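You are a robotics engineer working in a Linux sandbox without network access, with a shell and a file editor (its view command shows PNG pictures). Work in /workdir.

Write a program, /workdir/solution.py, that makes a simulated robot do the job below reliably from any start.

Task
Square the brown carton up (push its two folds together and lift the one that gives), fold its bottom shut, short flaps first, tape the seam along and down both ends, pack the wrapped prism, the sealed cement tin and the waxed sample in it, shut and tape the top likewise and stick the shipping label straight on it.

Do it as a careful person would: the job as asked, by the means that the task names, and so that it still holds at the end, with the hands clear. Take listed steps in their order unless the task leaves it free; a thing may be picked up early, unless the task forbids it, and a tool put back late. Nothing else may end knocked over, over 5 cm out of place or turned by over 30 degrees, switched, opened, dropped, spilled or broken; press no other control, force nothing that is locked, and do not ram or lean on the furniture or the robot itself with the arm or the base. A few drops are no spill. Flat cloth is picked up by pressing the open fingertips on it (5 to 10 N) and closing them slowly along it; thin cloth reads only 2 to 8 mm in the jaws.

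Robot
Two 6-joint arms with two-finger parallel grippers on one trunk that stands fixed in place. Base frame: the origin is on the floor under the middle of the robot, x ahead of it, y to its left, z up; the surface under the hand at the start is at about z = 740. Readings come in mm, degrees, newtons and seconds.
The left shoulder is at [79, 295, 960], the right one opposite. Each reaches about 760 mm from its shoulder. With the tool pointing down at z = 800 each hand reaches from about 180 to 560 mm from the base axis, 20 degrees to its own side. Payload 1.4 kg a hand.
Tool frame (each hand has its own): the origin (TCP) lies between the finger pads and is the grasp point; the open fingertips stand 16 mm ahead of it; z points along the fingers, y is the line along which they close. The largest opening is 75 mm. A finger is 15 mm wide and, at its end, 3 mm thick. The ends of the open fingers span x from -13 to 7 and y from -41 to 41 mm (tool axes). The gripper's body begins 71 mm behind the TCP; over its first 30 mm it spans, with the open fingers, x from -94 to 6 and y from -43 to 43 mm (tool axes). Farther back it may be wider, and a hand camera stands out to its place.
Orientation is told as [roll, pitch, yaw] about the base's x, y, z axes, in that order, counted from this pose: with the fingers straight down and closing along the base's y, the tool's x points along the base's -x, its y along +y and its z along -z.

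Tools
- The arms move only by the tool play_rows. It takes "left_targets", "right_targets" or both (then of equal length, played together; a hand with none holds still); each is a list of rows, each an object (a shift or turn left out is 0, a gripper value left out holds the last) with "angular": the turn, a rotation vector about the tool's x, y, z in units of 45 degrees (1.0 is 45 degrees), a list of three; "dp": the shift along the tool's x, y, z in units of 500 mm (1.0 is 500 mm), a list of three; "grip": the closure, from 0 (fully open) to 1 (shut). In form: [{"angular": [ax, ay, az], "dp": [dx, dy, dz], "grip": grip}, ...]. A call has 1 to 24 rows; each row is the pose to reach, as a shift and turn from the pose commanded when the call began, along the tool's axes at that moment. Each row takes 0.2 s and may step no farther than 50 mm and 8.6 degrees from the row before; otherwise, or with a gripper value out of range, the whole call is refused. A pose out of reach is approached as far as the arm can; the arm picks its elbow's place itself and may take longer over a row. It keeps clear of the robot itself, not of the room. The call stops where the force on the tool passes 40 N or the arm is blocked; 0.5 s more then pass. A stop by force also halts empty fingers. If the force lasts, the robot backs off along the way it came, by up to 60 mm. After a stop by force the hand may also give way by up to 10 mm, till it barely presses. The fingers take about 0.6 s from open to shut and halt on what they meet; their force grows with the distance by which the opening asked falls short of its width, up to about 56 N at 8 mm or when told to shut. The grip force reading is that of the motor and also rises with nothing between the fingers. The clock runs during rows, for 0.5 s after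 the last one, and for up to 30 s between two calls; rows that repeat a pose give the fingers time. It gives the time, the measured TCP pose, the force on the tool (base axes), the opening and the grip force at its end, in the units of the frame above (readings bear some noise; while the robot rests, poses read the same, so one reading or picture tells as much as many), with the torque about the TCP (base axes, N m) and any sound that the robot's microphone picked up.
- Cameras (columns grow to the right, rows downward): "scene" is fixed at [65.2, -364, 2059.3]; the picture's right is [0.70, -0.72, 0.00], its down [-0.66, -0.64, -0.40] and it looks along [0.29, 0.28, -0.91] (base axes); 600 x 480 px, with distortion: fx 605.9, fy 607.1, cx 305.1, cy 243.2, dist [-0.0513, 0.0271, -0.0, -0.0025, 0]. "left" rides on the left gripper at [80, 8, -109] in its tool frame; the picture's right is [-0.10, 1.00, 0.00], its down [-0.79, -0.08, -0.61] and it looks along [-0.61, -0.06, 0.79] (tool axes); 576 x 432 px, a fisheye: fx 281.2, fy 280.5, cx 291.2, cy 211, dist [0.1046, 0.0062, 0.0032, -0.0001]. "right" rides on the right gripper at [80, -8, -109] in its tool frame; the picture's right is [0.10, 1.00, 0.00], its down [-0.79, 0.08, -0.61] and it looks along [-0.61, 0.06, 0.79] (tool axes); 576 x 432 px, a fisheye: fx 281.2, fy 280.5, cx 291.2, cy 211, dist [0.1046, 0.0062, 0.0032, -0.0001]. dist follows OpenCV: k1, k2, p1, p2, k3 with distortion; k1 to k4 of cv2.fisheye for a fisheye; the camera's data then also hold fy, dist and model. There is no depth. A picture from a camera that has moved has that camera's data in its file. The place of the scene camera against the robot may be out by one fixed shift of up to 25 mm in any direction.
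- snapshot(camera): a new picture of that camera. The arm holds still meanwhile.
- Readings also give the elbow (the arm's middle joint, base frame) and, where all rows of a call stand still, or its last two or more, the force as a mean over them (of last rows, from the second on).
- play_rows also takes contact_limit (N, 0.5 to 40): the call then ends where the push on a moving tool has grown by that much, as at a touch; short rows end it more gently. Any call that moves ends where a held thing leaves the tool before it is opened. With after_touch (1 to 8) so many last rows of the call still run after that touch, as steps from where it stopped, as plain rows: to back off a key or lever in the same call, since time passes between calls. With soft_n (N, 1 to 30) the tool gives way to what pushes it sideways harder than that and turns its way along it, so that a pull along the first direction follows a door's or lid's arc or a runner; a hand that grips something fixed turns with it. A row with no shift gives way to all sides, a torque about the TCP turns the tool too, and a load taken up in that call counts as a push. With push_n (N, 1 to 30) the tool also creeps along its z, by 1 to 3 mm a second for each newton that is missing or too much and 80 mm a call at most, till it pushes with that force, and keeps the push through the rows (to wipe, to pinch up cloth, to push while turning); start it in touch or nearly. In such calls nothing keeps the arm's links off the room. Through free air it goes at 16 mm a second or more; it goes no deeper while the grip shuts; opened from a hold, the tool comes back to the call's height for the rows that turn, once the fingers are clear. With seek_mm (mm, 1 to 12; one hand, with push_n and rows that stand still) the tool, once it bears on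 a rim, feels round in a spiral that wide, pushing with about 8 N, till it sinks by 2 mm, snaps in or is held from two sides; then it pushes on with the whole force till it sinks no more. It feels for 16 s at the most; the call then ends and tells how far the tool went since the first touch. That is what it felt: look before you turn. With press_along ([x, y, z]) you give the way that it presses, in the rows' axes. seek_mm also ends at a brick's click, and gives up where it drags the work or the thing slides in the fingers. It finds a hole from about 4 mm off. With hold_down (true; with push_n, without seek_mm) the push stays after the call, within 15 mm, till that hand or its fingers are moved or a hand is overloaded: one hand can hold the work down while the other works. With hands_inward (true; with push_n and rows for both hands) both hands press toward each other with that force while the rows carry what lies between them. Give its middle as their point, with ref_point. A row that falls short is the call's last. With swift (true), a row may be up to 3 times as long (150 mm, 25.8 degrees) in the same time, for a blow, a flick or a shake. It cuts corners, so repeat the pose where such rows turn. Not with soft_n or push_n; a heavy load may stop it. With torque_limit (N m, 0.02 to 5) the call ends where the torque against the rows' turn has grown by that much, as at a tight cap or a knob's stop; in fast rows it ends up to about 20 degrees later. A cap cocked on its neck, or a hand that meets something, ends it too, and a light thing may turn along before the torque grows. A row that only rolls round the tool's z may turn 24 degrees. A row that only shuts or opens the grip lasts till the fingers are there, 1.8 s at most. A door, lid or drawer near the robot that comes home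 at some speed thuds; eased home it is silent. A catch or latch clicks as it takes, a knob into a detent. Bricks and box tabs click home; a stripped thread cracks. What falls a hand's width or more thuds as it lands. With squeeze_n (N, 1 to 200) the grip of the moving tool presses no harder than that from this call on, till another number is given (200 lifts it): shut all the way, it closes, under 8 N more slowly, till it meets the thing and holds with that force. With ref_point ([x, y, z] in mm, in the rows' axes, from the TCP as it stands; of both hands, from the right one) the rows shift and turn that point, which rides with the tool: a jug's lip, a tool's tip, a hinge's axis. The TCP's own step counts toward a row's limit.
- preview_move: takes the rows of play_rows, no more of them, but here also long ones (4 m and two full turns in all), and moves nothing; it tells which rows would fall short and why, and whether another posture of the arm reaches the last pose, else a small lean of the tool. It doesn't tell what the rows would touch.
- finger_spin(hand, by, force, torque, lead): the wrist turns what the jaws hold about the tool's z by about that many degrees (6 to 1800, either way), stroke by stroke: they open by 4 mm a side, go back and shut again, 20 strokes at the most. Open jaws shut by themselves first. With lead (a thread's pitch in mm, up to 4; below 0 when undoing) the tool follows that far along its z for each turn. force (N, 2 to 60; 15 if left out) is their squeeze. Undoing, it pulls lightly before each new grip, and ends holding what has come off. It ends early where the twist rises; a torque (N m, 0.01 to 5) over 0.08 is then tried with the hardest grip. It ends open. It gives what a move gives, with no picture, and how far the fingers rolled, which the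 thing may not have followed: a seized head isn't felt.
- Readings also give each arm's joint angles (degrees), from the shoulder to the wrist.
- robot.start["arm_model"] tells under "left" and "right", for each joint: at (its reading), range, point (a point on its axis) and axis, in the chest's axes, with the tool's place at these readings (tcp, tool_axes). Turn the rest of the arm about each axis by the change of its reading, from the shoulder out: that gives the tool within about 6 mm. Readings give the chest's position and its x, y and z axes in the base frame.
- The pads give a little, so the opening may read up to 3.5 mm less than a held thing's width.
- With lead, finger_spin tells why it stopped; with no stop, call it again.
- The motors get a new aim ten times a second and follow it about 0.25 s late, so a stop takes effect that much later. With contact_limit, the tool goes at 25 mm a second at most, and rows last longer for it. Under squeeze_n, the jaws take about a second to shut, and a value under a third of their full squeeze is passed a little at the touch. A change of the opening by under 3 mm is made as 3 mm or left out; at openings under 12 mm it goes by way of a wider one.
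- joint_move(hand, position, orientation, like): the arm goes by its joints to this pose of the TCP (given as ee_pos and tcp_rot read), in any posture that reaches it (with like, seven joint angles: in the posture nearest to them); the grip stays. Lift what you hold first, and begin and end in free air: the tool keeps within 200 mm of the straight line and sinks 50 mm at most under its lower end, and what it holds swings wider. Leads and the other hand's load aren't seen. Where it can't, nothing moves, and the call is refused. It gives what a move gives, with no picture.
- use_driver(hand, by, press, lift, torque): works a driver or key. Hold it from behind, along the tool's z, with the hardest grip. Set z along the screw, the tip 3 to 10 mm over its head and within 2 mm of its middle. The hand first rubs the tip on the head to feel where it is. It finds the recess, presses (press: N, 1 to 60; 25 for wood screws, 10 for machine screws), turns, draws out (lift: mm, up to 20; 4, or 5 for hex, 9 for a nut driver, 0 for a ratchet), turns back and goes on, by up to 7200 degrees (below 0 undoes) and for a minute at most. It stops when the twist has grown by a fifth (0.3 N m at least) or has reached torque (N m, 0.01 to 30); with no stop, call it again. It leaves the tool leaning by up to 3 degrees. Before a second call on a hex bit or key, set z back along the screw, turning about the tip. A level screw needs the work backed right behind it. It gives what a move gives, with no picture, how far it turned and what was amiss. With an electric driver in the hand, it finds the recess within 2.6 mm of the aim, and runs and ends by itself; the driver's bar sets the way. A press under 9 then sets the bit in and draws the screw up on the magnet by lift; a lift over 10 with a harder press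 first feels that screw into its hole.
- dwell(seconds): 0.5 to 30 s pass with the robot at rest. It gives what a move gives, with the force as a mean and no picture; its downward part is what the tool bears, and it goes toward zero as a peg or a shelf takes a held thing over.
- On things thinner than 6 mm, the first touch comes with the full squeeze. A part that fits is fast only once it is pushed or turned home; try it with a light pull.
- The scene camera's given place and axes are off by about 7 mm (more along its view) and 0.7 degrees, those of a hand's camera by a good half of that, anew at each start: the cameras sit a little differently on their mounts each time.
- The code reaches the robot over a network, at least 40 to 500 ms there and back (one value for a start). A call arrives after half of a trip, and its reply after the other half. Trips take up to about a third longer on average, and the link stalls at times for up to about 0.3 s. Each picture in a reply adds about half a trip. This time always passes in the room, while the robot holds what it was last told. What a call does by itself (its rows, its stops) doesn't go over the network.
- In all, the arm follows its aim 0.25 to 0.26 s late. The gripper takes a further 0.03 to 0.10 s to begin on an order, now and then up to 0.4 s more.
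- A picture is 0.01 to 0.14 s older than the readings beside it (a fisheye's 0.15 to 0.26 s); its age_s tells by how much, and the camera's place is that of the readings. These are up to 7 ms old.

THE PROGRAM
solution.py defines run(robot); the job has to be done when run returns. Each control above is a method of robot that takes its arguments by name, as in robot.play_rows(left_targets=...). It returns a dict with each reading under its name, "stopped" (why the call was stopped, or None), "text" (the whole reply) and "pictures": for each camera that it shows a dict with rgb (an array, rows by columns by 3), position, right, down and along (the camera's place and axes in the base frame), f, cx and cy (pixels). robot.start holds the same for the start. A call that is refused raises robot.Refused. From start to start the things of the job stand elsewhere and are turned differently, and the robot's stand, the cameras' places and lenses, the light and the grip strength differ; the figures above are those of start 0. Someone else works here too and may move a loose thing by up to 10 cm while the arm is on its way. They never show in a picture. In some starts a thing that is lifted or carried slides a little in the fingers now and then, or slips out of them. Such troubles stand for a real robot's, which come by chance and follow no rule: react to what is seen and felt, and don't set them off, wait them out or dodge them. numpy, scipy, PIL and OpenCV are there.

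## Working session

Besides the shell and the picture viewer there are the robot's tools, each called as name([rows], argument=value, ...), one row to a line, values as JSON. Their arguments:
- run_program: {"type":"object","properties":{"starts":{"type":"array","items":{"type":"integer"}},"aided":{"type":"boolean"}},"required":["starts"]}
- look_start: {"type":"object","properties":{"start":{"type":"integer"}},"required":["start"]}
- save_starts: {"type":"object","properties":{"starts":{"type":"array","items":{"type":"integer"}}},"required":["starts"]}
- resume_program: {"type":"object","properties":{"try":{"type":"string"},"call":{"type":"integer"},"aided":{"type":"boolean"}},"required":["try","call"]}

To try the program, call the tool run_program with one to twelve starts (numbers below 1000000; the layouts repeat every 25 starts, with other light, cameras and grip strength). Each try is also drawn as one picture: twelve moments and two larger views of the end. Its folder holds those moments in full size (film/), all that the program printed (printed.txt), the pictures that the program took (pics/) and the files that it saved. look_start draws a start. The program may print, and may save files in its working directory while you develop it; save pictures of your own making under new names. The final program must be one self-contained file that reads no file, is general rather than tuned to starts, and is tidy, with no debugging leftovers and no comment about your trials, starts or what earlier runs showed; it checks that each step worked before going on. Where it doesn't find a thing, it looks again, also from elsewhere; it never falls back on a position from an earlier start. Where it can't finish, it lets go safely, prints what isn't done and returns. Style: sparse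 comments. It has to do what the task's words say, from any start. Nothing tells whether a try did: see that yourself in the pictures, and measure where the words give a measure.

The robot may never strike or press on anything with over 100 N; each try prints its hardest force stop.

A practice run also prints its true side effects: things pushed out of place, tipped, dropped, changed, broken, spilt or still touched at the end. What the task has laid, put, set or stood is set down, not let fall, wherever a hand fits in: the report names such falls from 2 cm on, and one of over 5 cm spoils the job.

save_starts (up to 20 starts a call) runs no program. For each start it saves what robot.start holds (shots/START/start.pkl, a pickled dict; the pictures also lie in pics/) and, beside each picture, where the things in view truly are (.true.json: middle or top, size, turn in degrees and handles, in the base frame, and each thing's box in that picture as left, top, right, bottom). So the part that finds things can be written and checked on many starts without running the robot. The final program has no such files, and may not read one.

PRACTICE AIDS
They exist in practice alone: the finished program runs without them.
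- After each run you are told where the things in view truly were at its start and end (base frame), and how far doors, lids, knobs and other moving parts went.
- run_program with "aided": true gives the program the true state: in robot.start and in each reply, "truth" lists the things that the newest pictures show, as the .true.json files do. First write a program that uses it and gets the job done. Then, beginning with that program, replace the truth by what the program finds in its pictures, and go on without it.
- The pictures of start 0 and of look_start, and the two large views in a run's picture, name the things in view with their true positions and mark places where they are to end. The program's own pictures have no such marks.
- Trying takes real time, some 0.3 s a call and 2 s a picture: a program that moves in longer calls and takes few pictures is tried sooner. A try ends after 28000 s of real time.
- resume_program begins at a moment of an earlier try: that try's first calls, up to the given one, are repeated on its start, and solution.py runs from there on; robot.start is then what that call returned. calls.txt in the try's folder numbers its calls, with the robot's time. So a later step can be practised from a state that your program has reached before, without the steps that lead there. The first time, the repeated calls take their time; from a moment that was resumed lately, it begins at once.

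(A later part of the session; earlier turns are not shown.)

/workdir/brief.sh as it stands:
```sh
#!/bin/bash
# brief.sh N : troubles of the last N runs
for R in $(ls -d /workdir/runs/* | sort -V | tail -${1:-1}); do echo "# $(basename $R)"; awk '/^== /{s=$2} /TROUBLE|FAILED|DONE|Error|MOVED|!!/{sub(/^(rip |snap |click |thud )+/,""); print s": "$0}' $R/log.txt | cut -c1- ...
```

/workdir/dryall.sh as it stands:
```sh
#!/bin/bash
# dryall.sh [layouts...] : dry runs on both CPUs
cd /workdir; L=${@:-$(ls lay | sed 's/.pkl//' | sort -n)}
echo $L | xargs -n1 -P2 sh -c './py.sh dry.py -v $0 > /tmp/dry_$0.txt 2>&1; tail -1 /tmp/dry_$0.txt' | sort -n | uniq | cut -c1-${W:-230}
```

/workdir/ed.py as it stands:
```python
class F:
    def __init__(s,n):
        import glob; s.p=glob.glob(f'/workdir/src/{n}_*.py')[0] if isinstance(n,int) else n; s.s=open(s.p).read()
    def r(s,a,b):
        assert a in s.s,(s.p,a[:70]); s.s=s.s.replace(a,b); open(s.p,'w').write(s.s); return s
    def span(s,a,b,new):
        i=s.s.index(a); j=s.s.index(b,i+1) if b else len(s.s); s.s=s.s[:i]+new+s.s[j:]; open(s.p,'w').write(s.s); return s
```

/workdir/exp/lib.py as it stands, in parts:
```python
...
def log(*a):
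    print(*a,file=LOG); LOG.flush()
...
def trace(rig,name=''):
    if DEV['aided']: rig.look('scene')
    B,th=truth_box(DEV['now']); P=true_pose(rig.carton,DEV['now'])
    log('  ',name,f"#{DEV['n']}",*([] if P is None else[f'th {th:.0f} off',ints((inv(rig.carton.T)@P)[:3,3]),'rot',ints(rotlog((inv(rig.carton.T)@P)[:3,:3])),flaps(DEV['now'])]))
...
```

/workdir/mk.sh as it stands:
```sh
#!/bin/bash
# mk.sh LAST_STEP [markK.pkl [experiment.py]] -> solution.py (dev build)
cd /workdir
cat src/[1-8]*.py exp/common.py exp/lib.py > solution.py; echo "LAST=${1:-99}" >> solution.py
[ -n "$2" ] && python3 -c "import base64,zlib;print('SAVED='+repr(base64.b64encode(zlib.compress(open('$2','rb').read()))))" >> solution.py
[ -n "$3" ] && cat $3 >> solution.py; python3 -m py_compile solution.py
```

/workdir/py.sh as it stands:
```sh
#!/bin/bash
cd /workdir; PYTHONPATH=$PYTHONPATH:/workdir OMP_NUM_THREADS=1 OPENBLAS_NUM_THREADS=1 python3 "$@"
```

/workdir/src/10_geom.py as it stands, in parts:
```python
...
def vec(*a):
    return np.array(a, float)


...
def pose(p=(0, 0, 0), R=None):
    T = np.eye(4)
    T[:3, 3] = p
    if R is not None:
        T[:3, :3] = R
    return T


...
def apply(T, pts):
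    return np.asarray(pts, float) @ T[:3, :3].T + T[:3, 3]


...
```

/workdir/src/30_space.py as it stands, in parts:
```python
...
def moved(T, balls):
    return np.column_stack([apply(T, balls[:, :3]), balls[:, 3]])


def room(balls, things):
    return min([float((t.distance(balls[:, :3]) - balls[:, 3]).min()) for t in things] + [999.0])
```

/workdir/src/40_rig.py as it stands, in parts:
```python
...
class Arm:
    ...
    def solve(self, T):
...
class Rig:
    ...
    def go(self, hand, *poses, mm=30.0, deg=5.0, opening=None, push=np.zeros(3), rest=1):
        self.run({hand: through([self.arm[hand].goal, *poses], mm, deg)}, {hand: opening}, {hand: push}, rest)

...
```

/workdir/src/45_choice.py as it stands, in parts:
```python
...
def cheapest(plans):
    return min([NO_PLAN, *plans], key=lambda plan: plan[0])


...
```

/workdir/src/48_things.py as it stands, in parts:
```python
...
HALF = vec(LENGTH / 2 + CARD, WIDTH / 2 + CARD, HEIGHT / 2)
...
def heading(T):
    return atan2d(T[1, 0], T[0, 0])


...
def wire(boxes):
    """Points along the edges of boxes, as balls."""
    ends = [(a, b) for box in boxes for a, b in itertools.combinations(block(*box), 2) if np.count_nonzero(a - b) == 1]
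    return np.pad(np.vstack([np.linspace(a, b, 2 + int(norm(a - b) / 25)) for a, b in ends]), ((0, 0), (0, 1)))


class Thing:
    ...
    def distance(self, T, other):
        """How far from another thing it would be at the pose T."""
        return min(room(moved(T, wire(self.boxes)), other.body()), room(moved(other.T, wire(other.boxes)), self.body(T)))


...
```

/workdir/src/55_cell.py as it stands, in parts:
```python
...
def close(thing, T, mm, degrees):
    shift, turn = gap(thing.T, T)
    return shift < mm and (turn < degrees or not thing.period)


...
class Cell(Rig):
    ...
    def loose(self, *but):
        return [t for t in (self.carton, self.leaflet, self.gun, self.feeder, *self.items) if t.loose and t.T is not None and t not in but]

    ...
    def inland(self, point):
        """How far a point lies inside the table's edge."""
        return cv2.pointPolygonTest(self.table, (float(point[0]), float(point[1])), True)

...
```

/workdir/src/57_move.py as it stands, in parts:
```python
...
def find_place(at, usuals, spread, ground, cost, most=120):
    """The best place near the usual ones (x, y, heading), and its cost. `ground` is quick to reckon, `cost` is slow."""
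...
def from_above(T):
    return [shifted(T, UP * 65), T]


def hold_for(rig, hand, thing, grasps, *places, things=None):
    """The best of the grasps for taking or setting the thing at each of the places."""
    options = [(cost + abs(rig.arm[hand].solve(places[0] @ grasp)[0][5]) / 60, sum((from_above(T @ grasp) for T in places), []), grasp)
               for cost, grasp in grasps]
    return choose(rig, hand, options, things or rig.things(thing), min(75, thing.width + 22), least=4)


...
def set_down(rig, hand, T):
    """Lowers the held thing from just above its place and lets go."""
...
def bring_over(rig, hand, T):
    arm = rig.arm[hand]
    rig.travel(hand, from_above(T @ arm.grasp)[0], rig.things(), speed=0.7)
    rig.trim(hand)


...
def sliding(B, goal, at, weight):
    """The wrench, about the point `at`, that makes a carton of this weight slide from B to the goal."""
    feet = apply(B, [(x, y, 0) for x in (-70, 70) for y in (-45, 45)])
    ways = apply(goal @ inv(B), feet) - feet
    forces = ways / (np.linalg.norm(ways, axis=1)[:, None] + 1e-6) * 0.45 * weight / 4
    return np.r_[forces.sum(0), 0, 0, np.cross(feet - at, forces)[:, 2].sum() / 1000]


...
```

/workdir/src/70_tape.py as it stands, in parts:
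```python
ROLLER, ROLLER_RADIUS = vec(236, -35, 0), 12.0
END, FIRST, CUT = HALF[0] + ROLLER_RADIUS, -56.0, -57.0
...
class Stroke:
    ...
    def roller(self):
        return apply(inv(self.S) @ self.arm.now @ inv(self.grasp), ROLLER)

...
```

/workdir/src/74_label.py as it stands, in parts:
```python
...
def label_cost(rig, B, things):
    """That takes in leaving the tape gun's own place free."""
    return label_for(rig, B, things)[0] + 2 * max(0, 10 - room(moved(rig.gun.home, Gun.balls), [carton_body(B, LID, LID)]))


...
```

```bash
cd /workdir && cat > /tmp/e.py <<'E'
from ed import F
F(70).span('    wall, push = np.clip','    trace(rig, f"cut','''    # The tape takes only under a firm push. The full carton cannot be held here, so the roller keeps it sliding.
    wall, push, slide = np.clip(stroke.roller()[0] + 1, END - 16, END), *((-8, 0) if steady else (-4.7, SLIDE))
    for z, ahead in ((-18, 0.27), (-30, 0.4), (-41, 0.58), (-49, 0.8), (CUT, 1)):
        stroke.aside -= np.clip(0.6 * stroke.roller()[1], -4, 4)
        stroke.go((wall - slide * ahead, z, 36, push, -1), mm=1.5)
    stroke.go((wall - slide, CUT, 60, -3.5, -1))
    rig.carton.T = rig.carton.T @ pose((wall - stroke.roller()[0], 0, 0))
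    stroke.go((wall - slide, CUT, 60, 0, 0), (END + 25, CUT, 60, 0, 0))
''').r("END, FIRST, CUT = HALF[0] + ROLLER_RADIUS, -56.0, -57.0","END, FIRST, CUT, SLIDE = HALF[0] + ROLLER_RADIUS, -56.0, -57.0, 44.0")
F(70).r("(-END, FIRST, 92, 6, 0), rest=3","(-END, FIRST, 92, 6.5, 0), rest=3").r("(-END, -36, 92, 6, 1)","(-END, -36, 92, 6.5, 1)").r("(-END, -8, 92, 6, 1)","(-END, -8, 92, 6.5, 1)")
F(70).r('''    top = [lambda: min(30, label_cost(rig, B, things) / 3)]
''','''    slid = B @ pose((SLIDE + 8, 0, 0))
    top = [lambda: max(0, 10 - room(moved(slid, wire(rig.carton.boxes)), things)), lambda: min(30, label_cost(rig, slid, things) / 3)]
''').r('''    bring_over(rig, "right", rig.gun.T)
    set_down(rig, "right", rig.gun.T)
''','''    put_gun_down(rig)
''').r('''def tape(rig):''','''def put_gun_down(rig):
    """Lays the gun where it was taken, or near there if the carton has come too close."""
    gun, grasps = rig.gun, [(0, rig.arm["right"].grasp)]
    if gun.distance(gun.T, rig.carton) < 15:
        def ground(T):
            return 0 if min(gun.distance(T, other) for other in rig.loose(gun)) > 15 and rig.inland(apply(T, gun.middle)) > 40 else math.inf

        goal = find_place(gun.at, [(*gun.T[:2, 3], heading(gun.T))], (15, 15, 8), ground, lambda T: hold_for(rig, "right", gun, grasps, T)[0])[1]
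        gun.T = gun.T if goal is None else goal
    bring_over(rig, "right", gun.T)
    set_down(rig, "right", gun.T)


def tape(rig):''')
E
PYTHONPATH=. python3 /tmp/e.py; grep -n "def balls" -A12 src/40_rig.py;  ./mk.sh 12 runs/128_start39/mark12.pkl
```

```text
114:    def balls(self, q=None, opening=None):
115-        q = self.q if q is None else q
116-        tool = np.vstack([hand_balls(self.hand, round(self.opening if opening is None else opening)), self.load])
117-        links = arm_balls(self.hand, q + self.error[:6])
118-        outward = np.minimum(np.linalg.norm(links[:, :2] - arm_base(self.hand)[:2], axis=1, keepdims=True) / 400, 1)
119-        return np.vstack([moved(self.at(q), tool), links + (moved(self.base, links) - links) * outward])
120-
121-    def bulk(self, q=None, opening=None):
122-        """A coarse cover, as an obstacle for the other arm."""
123-        q = self.q if q is None else q
124-        half = (self.opening if opening is None else opening) / 2
125-        fingers = np.array([(x, s * (half + y), z, r) for s in (-1, 1) for x, y, z, r in
126-                            ((-4, 0, 4, 13), (-10, 4, -20, 19), (-12, 12, -50, 27), (-50, 8, -55, 27))])
```

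resume_program(try="128_start39", call=544, aided=true)

```text
start 39: the program ran to its end; ended at 1165 s after 64 calls; force stops 0; side effects: none; picture: runs/133_start39/film.png
truly, at the start (base frame, mm): brown carton middle [511.0, -195.0, 742.0], turned -129.0 degrees; wrapped prism middle [375.0, 96.0, 760.0], turned -91.0 degrees; brown carton inside top [477.0, -168.0, 818.0], turned -129.0 degrees; sealed cement tin middle [493.0, 70.0, 760.0], turned -174.0 degrees; waxed sample middle [643.0, 181.0, 760.0], turned -56.0 degrees; shipping label middle [659.0, 38.0, 815.0], turned -115.0 degrees; brown carton back bottom flap middle [349.0, -257.0, 751.0], turned to 0.0 degrees (shut 90.0, open 0.0); brown carton front bottom flap middle [442.0, -140.0, 742.0], turned to 0.0 degrees (shut 90.0, open 0.0); brown carton right bottom flap middle [330.0, -287.0, 744.0], turned to -0.0 degrees (shut 90.0, open 0.0); brown carton left bottom flap middle [467.0, -115.0, 748.0], turned to 0.0 degrees (shut 90.0, open 0.0); brown carton back wall middle [418.0, -313.0, 751.0], turned to 178.0 degrees (shut 90.0, open 0.0); brown carton left wall middle [533.0, -168.0, 748.0], turned to 2.0 degrees (shut 90.0, open 0.0); brown carton back top flap middle [487.0, -368.0, 751.0], turned to 0.0 degrees (shut 90.0, open 0.0); brown carton front top flap middle [581.0, -251.0, 742.0], turned to 0.0 degrees (shut 90.0, open 0.0); brown carton left top flap middle [600.0, -221.0, 748.0], turned to 0.0 degrees (shut 90.0, open 0.0)
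truly, at the end (base frame, mm): brown carton middle [449.0, -274.0, 792.0], turned 120.0 degrees; shipping label middle [659.0, 38.0, 815.0], turned -115.0 degrees; red tape gun middle [448.0, -530.0, 769.0], turned 40.0 degrees; brown carton front top flap middle [482.0, -255.0, 843.0], turned to 90.3 degrees (shut 90.0, open 0.0)
truly, parts that move: brown carton back bottom flap turns from 90 (shut) to 0 (open) degrees: 0 at the start, 0 to 90 on the way, 90 at the end; brown carton front bottom flap turns from 90 (shut) to 0 (open) degrees: 0 at the start, 0 to 0 on the way, 0 at the end; brown carton right bottom flap turns from 90 (shut) to 0 (open) degrees: -0 at the start, -0 to -0 on the way, -0 at the end; brown carton left bottom flap turns from 90 (shut) to 0 (open) degrees: 0 at the start, 0 to 89.7 on the way, 89.7 at the end; brown carton back wall turns from 90 (shut) to 0 (open) degrees: 178 at the start, 90.2 to 178 on the way, 90.2 at the end; brown carton left wall turns from 90 (shut) to 0 (open) degrees: 2 at the start, 2 to 89.8 on the way, 89.8 at the end; brown carton back top flap turns from 90 (shut) to 0 (open) degrees: 0 at the start, 0 to 90.3 on the way, 90.3 at the end; brown carton front top flap turns from 90 (shut) to 0 (open) degrees: 0 at the start, 0 to 90.3 on the way, 90.3 at the end
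```

```bash
cd /workdir && cat > ends.sh <<'E'
#!/bin/bash
# ends.sh RUN.. : second-end roller readings
for r in "$@"; do awk '/gun .* 36 -[4-9] -1 at|gun .* 60 -[3-9] -1 at/{s=$0; snd=s; sub(/ *gun.*/,"",snd); gsub(/rip/,"r",snd); gsub(/snap/,"S",snd); gsub(/, /,"",snd); sub(/.* at /,"",s); split(s,a," "); printf "%s %d %d %d|", snd,a[1],a[2],a[3]} /   cut /{printf " box %s %s %s", $7,$8,$13} /   tape /{n++; if(n%2==0) print " " substr($2,1,1) substr($2,12,1) substr($2,23,1) substr($2,33)}' $r/log.txt; done
E
chmod +x ends.sh; ./ends.sh runs/133*
```

```text
 118 2 -16|r 100 5 -19| 90 4 -28| 89 -1 -38|r 80 0 -48| 69 2 -57|SrS 64 -3 -55| box 5 0 4 55556665555555
```

```bash
cd /workdir && cat > /tmp/e.py <<'E'
from ed import F
F(70).r("        stroke.aside -= np.clip(0.6 * stroke.roller()[1], -4, 4)\n","").r("self.step, self.aside = vec(-END - 30, FIRST, 92, 0, 0), 0.0","self.step = vec(-END - 30, FIRST, 92, 0, 0)").r("(x, self.aside, z)","(x, 0, z)")
F(70).span('    gun, grasps = rig.gun, [(0, rig.arm','    bring_over(rig, "right", gun.T)','''    gun, arm = rig.gun, rig.arm["right"]

    def ground(T):
        return 0 if min(gun.distance(T, other) for other in rig.loose(gun)) > 15 and rig.inland(apply(T, gun.middle)) > 40 else math.inf

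    def reach(T):
        return 0 if min(arm.solve(P)[1] for P in from_above(T @ arm.grasp)) > 2 else math.inf

    if gun.distance(gun.T, rig.carton) < 15:
        gun.T = cheapest([(99, gun.T), find_place(gun.at, [(*gun.T[:2, 3], heading(gun.T))], (15, 15, 8), ground, reach)])[1]
''')
F(70).r('''    wall, push, slide = np.clip(stroke.roller()[0] + 1, END - 16, END), *((-8, 0) if steady else (-4.7, SLIDE))
''','''    push, slide = (-8, 0) if steady else (-4.7, SLIDE)
    wall = np.clip(stroke.roller()[0] + 1, END - 16, END)
''')
E
PYTHONPATH=. python3 /tmp/e.py; ./mk.sh 99; (SEED=6 ./dryall.sh > /tmp/dryall.txt 2>&1 ) > /dev/null 2>&1 & sleep 1
```

```text
(no output)
```

run_program(starts=[81,60,54,47], aided=true)

```text
start 81: the program ran to its end; ended at 1283 s after 601 calls; force stops 0; side effects: none; picture: runs/134_start81/film.png
truly, at the start (base frame, mm): brown carton middle [435.0, 46.0, 742.0], turned -89.0 degrees; wrapped prism middle [249.0, 324.0, 760.0], turned -54.0 degrees; brown carton inside top [391.0, 45.0, 818.0], turned -89.0 degrees; sealed cement tin middle [411.0, 239.0, 760.0], turned -78.0 degrees; waxed sample middle [366.0, 375.0, 760.0], turned -167.0 degrees; shipping label middle [483.0, 333.0, 815.0], turned -67.0 degrees; brown carton left bottom flap middle [350.0, 79.0, 748.0], turned to 0.0 degrees (shut 90.0, open 0.0); brown carton front bottom flap middle [346.0, 44.0, 742.0], turned to 0.0 degrees (shut 90.0, open 0.0); label feeder middle [507.0, 344.0, 777.0], turned -67.0 degrees; brown carton back bottom flap middle [349.0, -106.0, 751.0], turned to 0.0 degrees (shut 90.0, open 0.0); brown carton left wall middle [435.0, 81.0, 748.0], turned to 2.0 degrees (shut 90.0, open 0.0); brown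 carton back wall middle [438.0, -104.0, 751.0], turned to 178.0 degrees (shut 90.0, open 0.0); brown carton left top flap middle [520.0, 82.0, 748.0], turned to 0.0 degrees (shut 90.0, open 0.0); brown carton front top flap middle [524.0, 47.0, 742.0], turned to 0.0 degrees (shut 90.0, open 0.0); brown carton back top flap middle [527.0, -103.0, 751.0], turned to 0.0 degrees (shut 90.0, open 0.0)
truly, at the end (base frame, mm): brown carton middle [476.0, -154.0, 792.0], turned 107.0 degrees; shipping label middle [528.0, -133.0, 845.0], turned -162.0 degrees; red tape gun middle [565.0, -357.0, 769.0], turned 50.0 degrees; brown carton left wall middle [582.0, -238.0, 792.0], turned to 89.0 degrees (shut 90.0, open 0.0); brown carton left top flap middle [570.0, -202.0, 839.0], turned to 89.9 degrees (shut 90.0, open 0.0); brown carton front top flap middle [513.0, -143.0, 843.0], turned to 90.1 degrees (shut 90.0, open 0.0); label feeder middle [507.0, 344.0, 777.0], turned -67.0 degrees; brown carton back top flap middle [586.0, -119.0, 843.0], turned to 90.2 degrees (shut 90.0, open 0.0); brown carton back wall middle [623.0, -108.0, 792.0], turned to 91.0 degrees (shut 90.0, open 0.0); brown carton right top flap middle [529.0, -60.0, 839.0], turned to 89.9 degrees (shut 90.0, open 0.0); brown carton right wall middle [518.0, -24.0, 792.0], turned to 89.0 degrees (shut 90.0, open 0.0)
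truly, parts that move: brown carton left bottom flap turns from 90 (shut) to 0 (open) degrees: 0 at the start, -0.3 to 134.9 on the way, 89.7 at the end; brown carton front bottom flap turns from 90 (shut) to 0 (open) degrees: 0 at the start, 0 to 90.3 on the way, 90 at the end; brown carton back bottom flap turns from 90 (shut) to 0 (open) degrees: 0 at the start, -1.6 to 90.3 on the way, 90 at the end; brown carton left wall turns from 90 (shut) to 0 (open) degrees: 2 at the start, 2 to 135 on the way, 89 at the end; brown carton back wall turns from 90 (shut) to 0 (open) degrees: 178 at the start, 45 to 178 on the way, 91 at the end; brown carton left top flap turns from 90 (shut) to 0 (open) degrees: 0 at the start, -3.3 to 129.6 on the way, 89.9 at the end; brown carton front top flap turns from 90 (shut) to 0 (open) degrees: 0 at the start, -1.4 to 90.1 on the way, 90.1 at the end; brown carton back top flap turns from 90 (shut) to 0 (open) degrees: 0 at the start, -0.9 to 90.3 on the way, 90.2 at the end
setback: the waxed sample is not where it was

start 60: the program ran to its end; ended at 1203 s after 644 calls; force stops 0; side effects: none; picture: runs/134_start60/film.png
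truly, at the start (base frame, mm): wrapped prism middle [386.0, 93.0, 760.0], turned -110.0 degrees; brown carton inside top [486.0, -126.0, 818.0], turned -88.0 degrees; sealed cement tin middle [487.0, 254.0, 760.0], turned -42.0 degrees; waxed sample middle [539.0, 133.0, 760.0], turned -78.0 degrees; shipping label middle [622.0, 105.0, 815.0], turned -88.0 degrees; brown carton left bottom flap middle [444.0, -92.0, 748.0], turned to 0.0 degrees (shut 90.0, open 0.0); brown carton front bottom flap middle [441.0, -127.0, 742.0], turned to 0.0 degrees (shut 90.0, open 0.0); brown carton back bottom flap middle [447.0, -277.0, 751.0], turned to 0.0 degrees (shut 90.0, open 0.0); brown carton left wall middle [529.0, -89.0, 748.0], turned to 2.0 degrees (shut 90.0, open 0.0); brown carton back wall middle [536.0, -274.0, 751.0], turned to 178.0 degrees (shut 90.0, open 0.0); brown carton left top flap middle [614.0, -86.0, 748.0], turned to 0.0 degrees (shut 90.0, open 0.0); brown carton front top flap middle [619.0, -121.0, 742.0], turned to 0.0 degrees (shut 90.0, open 0.0); brown carton back top flap middle [625.0, -270.0, 751.0], turned to 0.0 degrees (shut 90.0, open 0.0); label feeder middle [648.0, 106.0, 777.0], turned -88.0 degrees
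truly, at the end (base frame, mm): brown carton middle [420.0, -303.0, 792.0], turned 117.0 degrees; shipping label middle [514.0, -256.0, 845.0], turned -152.0 degrees; red tape gun middle [562.0, -515.0, 769.0], turned 13.0 degrees; brown carton left wall middle [539.0, -367.0, 792.0], turned to 89.4 degrees (shut 90.0, open 0.0); brown carton left top flap middle [521.0, -333.0, 839.0], turned to 89.9 degrees (shut 90.0, open 0.0); brown carton front top flap middle [454.0, -286.0, 843.0], turned to 90.2 degrees (shut 90.0, open 0.0); brown carton back top flap middle [522.0, -249.0, 843.0], turned to 90.2 degrees (shut 90.0, open 0.0); brown carton back wall middle [556.0, -232.0, 792.0], turned to 90.6 degrees (shut 90.0, open 0.0); brown carton right top flap middle [455.0, -202.0, 839.0], turned to 89.9 degrees (shut 90.0, open 0.0); brown carton right wall middle [437.0, -168.0, 792.0], turned to 89.4 degrees (shut 90.0, open 0.0)
truly, parts that move: brown carton left bottom flap turns from 90 (shut) to 0 (open) degrees: 0 at the start, -0.1 to 142.4 on the way, 89.7 at the end; brown carton front bottom flap turns from 90 (shut) to 0 (open) degrees: 0 at the start, -0.6 to 90.3 on the way, 90 at the end; brown carton back bottom flap turns from 90 (shut) to 0 (open) degrees: 0 at the start, -1.7 to 90.3 on the way, 90 at the end; brown carton left wall turns from 90 (shut) to 0 (open) degrees: 2 at the start, 2 to 135 on the way, 89.4 at the end; brown carton back wall turns from 90 (shut) to 0 (open) degrees: 178 at the start, 45 to 178 on the way, 90.6 at the end; brown carton left top flap turns from 90 (shut) to 0 (open) degrees: 0 at the start, -3 to 125.1 on the way, 89.9 at the end; brown carton front top flap turns from 90 (shut) to 0 (open) degrees: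 0 at the start, -1.4 to 90.3 on the way, 90.2 at the end; brown carton back top flap turns from 90 (shut) to 0 (open) degrees: 0 at the start, -1.3 to 90.3 on the way, 90.2 at the end
setback: the right hand has slipped off the fold
setback: the wrapped prism is not where it was

start 54: the program ran to its end; ended at 1726 s after 704 calls; force stops 0; side effects: none; picture: runs/134_start54/film.png
truly, at the start (base frame, mm): brown carton middle [500.0, -241.0, 742.0], turned -92.0 degrees; wrapped prism middle [468.0, 92.0, 760.0], turned 172.0 degrees; brown carton inside top [456.0, -239.0, 818.0], turned -92.0 degrees; sealed cement tin middle [591.0, 3.0, 760.0], turned 30.0 degrees; waxed sample middle [447.0, 215.0, 760.0], turned -6.0 degrees; shipping label middle [725.0, -6.0, 815.0], turned -66.0 degrees; brown carton left bottom flap middle [417.0, -203.0, 748.0], turned to 0.0 degrees (shut 90.0, open 0.0); brown carton front bottom flap middle [412.0, -238.0, 742.0], turned to 0.0 degrees (shut 90.0, open 0.0); brown carton left wall middle [502.0, -206.0, 748.0], turned to 2.0 degrees (shut 90.0, open 0.0); brown carton back bottom flap middle [406.0, -388.0, 751.0], turned to 0.0 degrees (shut 90.0, open 0.0); brown carton left top flap middle [587.0, -209.0, 748.0], turned to 0.0 degrees (shut 90.0, open 0.0); brown carton back wall middle [495.0, -391.0, 751.0], turned to 178.0 degrees (shut 90.0, open 0.0); brown carton right bottom flap middle [409.0, -423.0, 744.0], turned to -0.0 degrees (shut 90.0, open 0.0); brown carton front top flap middle [589.0, -244.0, 742.0], turned to 0.0 degrees (shut 90.0, open 0.0); brown carton right wall middle [494.0, -426.0, 744.0], turned to 2.0 degrees (shut 90.0, open 0.0); brown carton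 back top flap middle [584.0, -394.0, 751.0], turned to 0.0 degrees (shut 90.0, open 0.0)
truly, at the end (base frame, mm): brown carton middle [439.0, -307.0, 792.0], turned 124.0 degrees; brown carton inside top [503.0, -264.0, 748.0], turned 124.0 degrees; shipping label middle [526.0, -255.0, 845.0], turned -145.0 degrees; red tape gun middle [557.0, -633.0, 769.0], turned -6.0 degrees; brown carton left wall middle [565.0, -357.0, 792.0], turned to 89.8 degrees (shut 90.0, open 0.0); brown carton left top flap middle [544.0, -325.0, 839.0], turned to 89.9 degrees (shut 90.0, open 0.0); brown carton front top flap middle [471.0, -286.0, 843.0], turned to 90.1 degrees (shut 90.0, open 0.0); brown carton back top flap middle [535.0, -243.0, 843.0], turned to 90.2 degrees (shut 90.0, open 0.0); brown carton back wall middle [566.0, -221.0, 792.0], turned to 90.2 degrees (shut 90.0, open 0.0)
truly, parts that move: brown carton left bottom flap turns from 90 (shut) to 0 (open) degrees: 0 at the start, -0.1 to 134.2 on the way, 89.7 at the end; brown carton front bottom flap turns from 90 (shut) to 0 (open) degrees: 0 at the start, -0.2 to 90.3 on the way, 90 at the end; brown carton left wall turns from 90 (shut) to 0 (open) degrees: 2 at the start, 2 to 135 on the way, 89.8 at the end; brown carton back bottom flap turns from 90 (shut) to 0 (open) degrees: 0 at the start, -3.2 to 90.3 on the way, 90 at the end; brown carton left top flap turns from 90 (shut) to 0 (open) degrees: 0 at the start, -1.4 to 126.8 on the way, 89.9 at the end; brown carton back wall turns from 90 (shut) to 0 (open) degrees: 178 at the start, 45 to 178 on the way, 90.2 at the end; brown carton right bottom flap turns from 90 (shut) to 0 (open) degrees: -0 at the start, -0 to 137.8 on the way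, 89.7 at the end; brown carton front top flap turns from 90 (shut) to 0 (open) degrees: 0 at the start, -1.4 to 90.3 on the way, 90.1 at the end
setback: the wrapped prism is not where it was
setback: the right hand has slipped off the fold
setback: stopped in row 8 (right hand): the held thing left the tool; the commanded pose is now the measured one

start 47: the program ran to its end; ended at 1424 s after 602 calls; force stops 0; side effects: none; picture: runs/134_start47/film.png
truly, at the start (base frame, mm): brown carton middle [466.0, -32.0, 742.0], turned -47.0 degrees; wrapped prism middle [371.0, 231.0, 760.0], turned 96.0 degrees; brown carton inside top [433.0, -63.0, 818.0], turned -47.0 degrees; sealed cement tin middle [479.0, 165.0, 760.0], turned -169.0 degrees; waxed sample middle [452.0, 280.0, 760.0], turned 23.0 degrees; shipping label middle [584.0, 293.0, 815.0], turned -68.0 degrees; brown carton left bottom flap middle [380.0, -64.0, 748.0], turned to 0.0 degrees (shut 90.0, open 0.0); brown carton front bottom flap middle [401.0, -93.0, 742.0], turned to 0.0 degrees (shut 90.0, open 0.0); brown carton left wall middle [442.0, -7.0, 748.0], turned to 2.0 degrees (shut 90.0, open 0.0); brown carton left top flap middle [505.0, 51.0, 748.0], turned to 0.0 degrees (shut 90.0, open 0.0); brown carton front top flap middle [531.0, 28.0, 742.0], turned to 0.0 degrees (shut 90.0, open 0.0); brown carton back bottom flap middle [503.0, -203.0, 751.0], turned to 0.0 degrees (shut 90.0, open 0.0); brown carton back wall middle [568.0, -142.0, 751.0], turned to 178.0 degrees (shut 90.0, open 0.0); label feeder middle [608.0, 303.0, 777.0], turned -68.0 degrees; brown carton back top flap middle [633.0, -82.0, 751.0], turned to 0.0 degrees (shut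 90.0, open 0.0)
truly, at the end (base frame, mm): brown carton middle [453.0, -191.0, 792.0], turned 106.0 degrees; shipping label middle [553.0, -162.0, 845.0], turned -164.0 degrees; red tape gun middle [592.0, -363.0, 769.0], turned 28.0 degrees; brown carton left wall middle [558.0, -277.0, 792.0], turned to 89.9 degrees (shut 90.0, open 0.0); brown carton left top flap middle [547.0, -241.0, 839.0], turned to 89.9 degrees (shut 90.0, open 0.0); brown carton front top flap middle [490.0, -180.0, 843.0], turned to 90.2 degrees (shut 90.0, open 0.0); brown carton back top flap middle [565.0, -159.0, 843.0], turned to 90.3 degrees (shut 90.0, open 0.0); brown carton back wall middle [601.0, -149.0, 792.0], turned to 90.1 degrees (shut 90.0, open 0.0); brown carton right top flap middle [507.0, -99.0, 839.0], turned to 89.9 degrees (shut 90.0, open 0.0); brown carton right wall middle [497.0, -62.0, 792.0], turned to 89.9 degrees (shut 90.0, open 0.0); label feeder middle [608.0, 303.0, 777.0], turned -68.0 degrees
truly, parts that move: brown carton left bottom flap turns from 90 (shut) to 0 (open) degrees: 0 at the start, -0.4 to 138.3 on the way, 89.7 at the end; brown carton front bottom flap turns from 90 (shut) to 0 (open) degrees: 0 at the start, -0.3 to 90.3 on the way, 90 at the end; brown carton left wall turns from 90 (shut) to 0 (open) degrees: 2 at the start, 2 to 135 on the way, 89.9 at the end; brown carton left top flap turns from 90 (shut) to 0 (open) degrees: 0 at the start, -1.3 to 124.7 on the way, 89.9 at the end; brown carton front top flap turns from 90 (shut) to 0 (open) degrees: 0 at the start, -1.4 to 90.3 on the way, 90.2 at the end; brown carton back bottom flap turns from 90 (shut) to 0 (open) degrees: 0 at the start, -1.9 to 90.3 on the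 way, 90 at the end; brown carton back wall turns from 90 (shut) to 0 (open) degrees: 178 at the start, 45 to 178 on the way, 90.1 at the end; brown carton back top flap turns from 90 (shut) to 0 (open) degrees: 0 at the start, -0.6 to 90.3 on the way, 90.3 at the end
```

```bash
cd /workdir; for f in $(grep -l "FAIL\|Error" /tmp/dry_*.txt); do echo $f; tail -1 $f | tail -c 200; done; ./brief.sh 4; ./ends.sh runs/134*
```

```text
# 134_start47
14: DONE #602 t1423
# 134_start54
2:     MOVED 80 wrapped prism 0.75 (563 99 172) err 0 1 0 -1
2: TROUBLE 80 the wrapped prism is not where it was ['square', 'make_room', 'shift_item', 'take', 'sight']
2: TROUBLE 109 the right hand has slipped off the fold ['square', 'push_folds']
3: !! 160 ['heard: thud', 'stopped in row 8 (right hand): the held thing left the tool; the commanded pose is now the measured one']
3: TROUBLE 160 stopped in row 8 (right hand): the held thing left the tool; the commanded pose is now the measured one ['fold_short', 'position', 'make_room', 'shift_item
13: !! 668 ["left hand out of reach, approached as far as the arm can: row 1 (row 1: the arm can't take that pose from this posture; short by 0"]
13: !! 671 ['left hand out of reach, approached as far as the arm can: row 12 (row 12: joint 4 at its end (1 is at the shoulder); short by 30.0']
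14: DONE #704 t1724
# 134_start60
2: TROUBLE 99 the right hand has slipped off the fold ['square', 'push_folds']
7:     MOVED 362 wrapped prism 0.70 (381 293 -120) err 2 2 0 0
7: TROUBLE 362 the wrapped prism is not where it was ['<lambda>', 'pack', 'take', 'sight']
14: DONE #644 t1203
# 134_start81
9:     MOVED 358 waxed sample 0.89 (283 346 -90) err 0 0 0 0
9: TROUBLE 358 the waxed sample is not where it was ['<lambda>', 'pack', 'take', 'sight']
14: DONE #601 t1282
 118 4 -18|r 116 5 -20| 116 4 -31|r 116 4 -41| 115 4 -50| 115 4 -59|S 118 -3 -52| box 2 1 0 55555555544444
 119 2 -21| 98 5 -25| 98 2 -30|r 84 3 -39|r 75 5 -48|Sr 65 4 -57|S 68 1 -55| box 5 1 3 65555555555555
r 119 6 -19| 116 7 -21| 115 6 -32|r 116 5 -44| 115 5 -51| 115 6 -60|S 111 -3 -53| box 3 0 6 66666666666666
 119 3 -19| 102 7 -20|r 90 10 -31|r 88 7 -42| 74 10 -51|Sr 66 9 -59|S 63 1 -53| box 3 -3 3 55555555544444
 118 8 -19|r 110 11 -21| 110 10 -33|r 110 10 -43| 110 10 -50| 110 11 -60|S 113 -1 -52| box -2 4 2 65666666666666
 118 4 -18| 93 9 -20| 93 6 -29|r 85 8 -40|r 75 8 -49|Sr 65 10 -57|S 64 2 -54| box 3 1 5 44444444444444
 120 3 -17|r 117 4 -17|r 116 3 -27| 116 3 -39|r 117 3 -47| 116 4 -53|S 122 -7 -53| box 1 1 1 44455555544444
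r 120 2 -20|r 89 6 -29| 89 6 -37|r 81 6 -47|Sr 70 7 -56| 62 6 -64|S 66 6 -56| box 3 4 4 66655555555555
```

```bash
cd /workdir && cat final.sh && ls runs | tail -5
```

```text
#!/bin/bash
# final.sh -> solution.py without development lines; lists unused / undefined names
cd /workdir
cat src/[1-8]*.py | grep -v '# dev$' > solution.py
python3 - <<'PY'
import ast, builtins, re, collections
s=open('solution.py').read(); t=ast.parse(s)
words=collections.Counter(re.findall(r'[A-Za-z_]\w*',s))
defs=set()
for n in ast.walk(t):
    if isinstance(n,(ast.FunctionDef,ast.ClassDef)): defs.add(n.name)
    elif isinstance(n,ast.Name) and isinstance(n.ctx,ast.Store): defs.add(n.id)
    elif isinstance(n,ast.arg): defs.add(n.arg)
    elif isinstance(n,ast.alias): defs.add((n.asname or n.name).split('.')[0])
    elif isinstance(n,ast.ExceptHandler) and n.name: defs.add(n.name)
    elif isinstance(n,ast.Attribute) and isinstance(n.ctx,ast.Store): defs.add(n.attr)
print('unused',sorted(d for d in defs if words[d]<2 and d not in('run','__init__')))
print('undefined',sorted({n.id for n in ast.walk(t) if isinstance(n,ast.Name) and n.id not in defs and not hasattr(builtins,n.id)}))
print(len(s.splitlines()),'lines, longest',max(map(len,s.splitlines())))
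PY
133_start39
134_start47
134_start54
134_start60
134_start81
```

```bash
cd /workdir && ./final.sh && grep -n '#' solution.py | head -80 && grep -n '"tape"' solution.py; grep -n 'print(' solution.py; grep -n 'truth\|open(\|pickle' solution.py
```

```text
unused []
undefined []
2915 lines, longest 152
267:# Finger cross-sections in tool axes: z, x from, x to, thickness.
353:# Per joint: how far friction holds it behind its command, its droop, its play (degrees), its stiffness (N m / rad).
358:FLEX = 0.5  # mm/N by which the links bend unseen by the motors
1028:# From a pixel's warmth (red over blue), green and light, all as logs against the table's, to its share of a colour.
1276:# Points on the outer and inner edges of the open fingers as the left camera sees them; the right one is its mirror.
2583:    # The tape takes only under a firm push. The full carton cannot be held here, so the roller keeps it sliding.
1032:    "tape": lambda w, g, l: ramp(w, 0.85, 1.05) * ramp(np.abs(g - 0.08), 0.22, 0.14),
2903:            print("setback:", trouble)
2913:            print("not done:", ", ".join(name for name, _ in STEPS[k:]))
2915:    print("done")
```

```bash
cd /workdir && cat src/80_job.py
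```

```text
STEPS = [("measuring the arms", Cell.calibrate), ("finding the things", Cell.survey), ("squaring the carton", square),
         ("folding the short bottom flaps", fold_short), ("folding the long bottom flaps", fold_long), ("taping the bottom", tape),
         ("turning the carton over", tip_over), ("packing the prism", lambda rig: pack(rig, 0)),
         ("packing the tin", lambda rig: pack(rig, 1)), ("packing the sample", lambda rig: pack(rig, 2)),
         ("folding the short top flaps", fold_short), ("folding the long top flaps", fold_long),
         ("taping the top", tape), ("sticking the label on", label), ("putting the tape gun back", return_gun)]


def withdraw(rig, hand):
    """Takes a hand out of the work; what it carries goes back on the table."""
    arm = rig.arm[hand]
    thing = arm.held
    if thing and (arm.grasp is None or abs(arm.opening - thing.width) > 0.7 * thing.width):
        thing.loose = True
        arm.hold(None)
    if not arm.held:
        rig.grip(hand, min(75, arm.opening + 14))
    way = [arm.goal @ pose((0, 0, 0 if arm.held else -35))]
    while len(way) < 12 and room(arm.balls(arm.solve(way[-1])[0]), rig.things()) < 15 and arm.solve(shifted(way[-1], UP * 20))[1] > 0:
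        way.append(shifted(way[-1], UP * 20))
    if room(arm.balls(), rig.things()) < 15:
        rig.go(hand, *way, mm=12)
    rig.resync(hand)
    if arm.held and thing is not rig.label:
        bring_over(rig, hand, thing.T)
        set_down(rig, hand, thing.T)


def let_go(rig):
    for h in HANDS:
        rig.resync(h)
    rig.run({h: [arm.q] for h, arm in rig.arm.items()})
    for h in HANDS:
        withdraw(rig, h)
    rig.park()


def attempt(rig, step):
    """Does a step, and after a setback looks at everything anew and tries again."""
    for again in range(6):
        try:
            if again:
                let_go(rig)
                if rig.gun.home is not None:
                    rig.survey()
            step(rig)
            return True
        except (Trouble, rig.robot.Refused) as trouble:
            print("setback:", trouble)
            dev_trouble(rig, trouble)  # dev
            rig.setbacks += 1
    return False


def run(robot):
    rig = Cell(robot)
    for k, (_, step) in enumerate(STEPS):
        if not attempt(rig, step):
            attempt(rig, let_go)
            print("not done:", ", ".join(name for name, _ in STEPS[k:]))
            return
    print("done")
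```

```bash
cd /workdir && grep -n 'COLOURS' src/*.py && grep -n "'tape'\|\"tape\"" src/*.py dev.py exp/*.py | head; sed -n 1025,1060p solution.py
```

```text
src/50_sight.py:8:COLOURS = {
src/50_sight.py:45:        view.shares[colour] = COLOURS[colour](*(tones(view) - view.tints[view.camera]).transpose(2, 0, 1)).astype(np.float32)
src/50_sight.py:11:    "tape": lambda w, g, l: ramp(w, 0.85, 1.05) * ramp(np.abs(g - 0.08), 0.22, 0.14),
exp/e10.py:9:    def where(): log(DEV['n'],'   roller',apply(inv(S)@a.now@inv(g),ROLLER),'F',a.force,a.moment.round(2).tolist(),[k for k in DEV['now'] if 'tape' in k],angles()[-30:])
    return np.clip((value - low) / (high - low), 0, 1)


# From a pixel's warmth (red over blue), green and light, all as logs against the table's, to its share of a colour.
COLOURS = {
    "table": lambda w, g, l: ramp(np.abs(w), 0.14, 0.07) * ramp(l, -0.6, -0.45) * ramp(l, 0.4, 0.25),
    "card": lambda w, g, l: ramp(w, 0.08, 0.66) * ramp(np.abs(g - 0.06), 0.22, 0.14),
    "tape": lambda w, g, l: ramp(w, 0.85, 1.05) * ramp(np.abs(g - 0.08), 0.22, 0.14),
    "red": lambda w, g, l: ramp(g, 0, -0.3),
    "yellow": lambda w, g, l: ramp(g, 0.17, 0.3),
    "blue": lambda w, g, l: ramp(w, -0.02, -0.36),
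    "warm": lambda w, g, l: ramp(w, 0.03, 0.2),
    "white": lambda w, g, l: ramp(l, -0.1, 0.35) * ramp(w, 0.6, 0.4),
    "paper": lambda w, g, l: ramp(w, 0.62, 0.34) * ramp(w, 0.04, 0.14) * ramp(l, -0.25, 0),
    "dark": lambda w, g, l: ramp(l, -0.12, -0.42) * ramp(np.abs(w - 0.1), 0.25, 0.12),
}


def tones(view):
    r, g, b = np.log(cv2.GaussianBlur(view.rgb.astype(np.float32), (0, 0), 0.7) + 8).transpose(2, 0, 1)
    return np.dstack([r - b, g - (r + b) / 2, (r + g + b) / 3])


def level_grid(z, step):
    x, y = np.meshgrid(np.arange(150.0, 1100, step), np.arange(-1000.0, 800, step), indexing="ij")
    return np.dstack([x, y, np.full_like(x, z)])


def table_tone(views):
    """The table is the coldest large surface before the robot."""
    points, found = level_grid(TABLE, 8)[26:80, 65:170], []
    for view in views:
        px = view.project(points)
        found.append(view.sample(px, tones(view))[view.sample(px, view.clear) > 0.9])
    found = np.vstack(found)
    found = found[found[:, 2] > np.median(found[:, 2]) - 0.25]
```

```bash
cd /workdir && for c in table card red yellow blue warm white paper dark; do echo -n "$c "; grep -c "\"$c\"" solution.py; done; sed -i '/^    "tape": lambda w, g, l/d' src/50_sight.py && ./final.sh && cp solution.py /workdir/final_candidate_1.py
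```

```text
table 3
card 10
red 5
yellow 2
blue 2
warm 2
white 7
paper 3
dark 4
unused []
undefined []
2914 lines, longest 152
```

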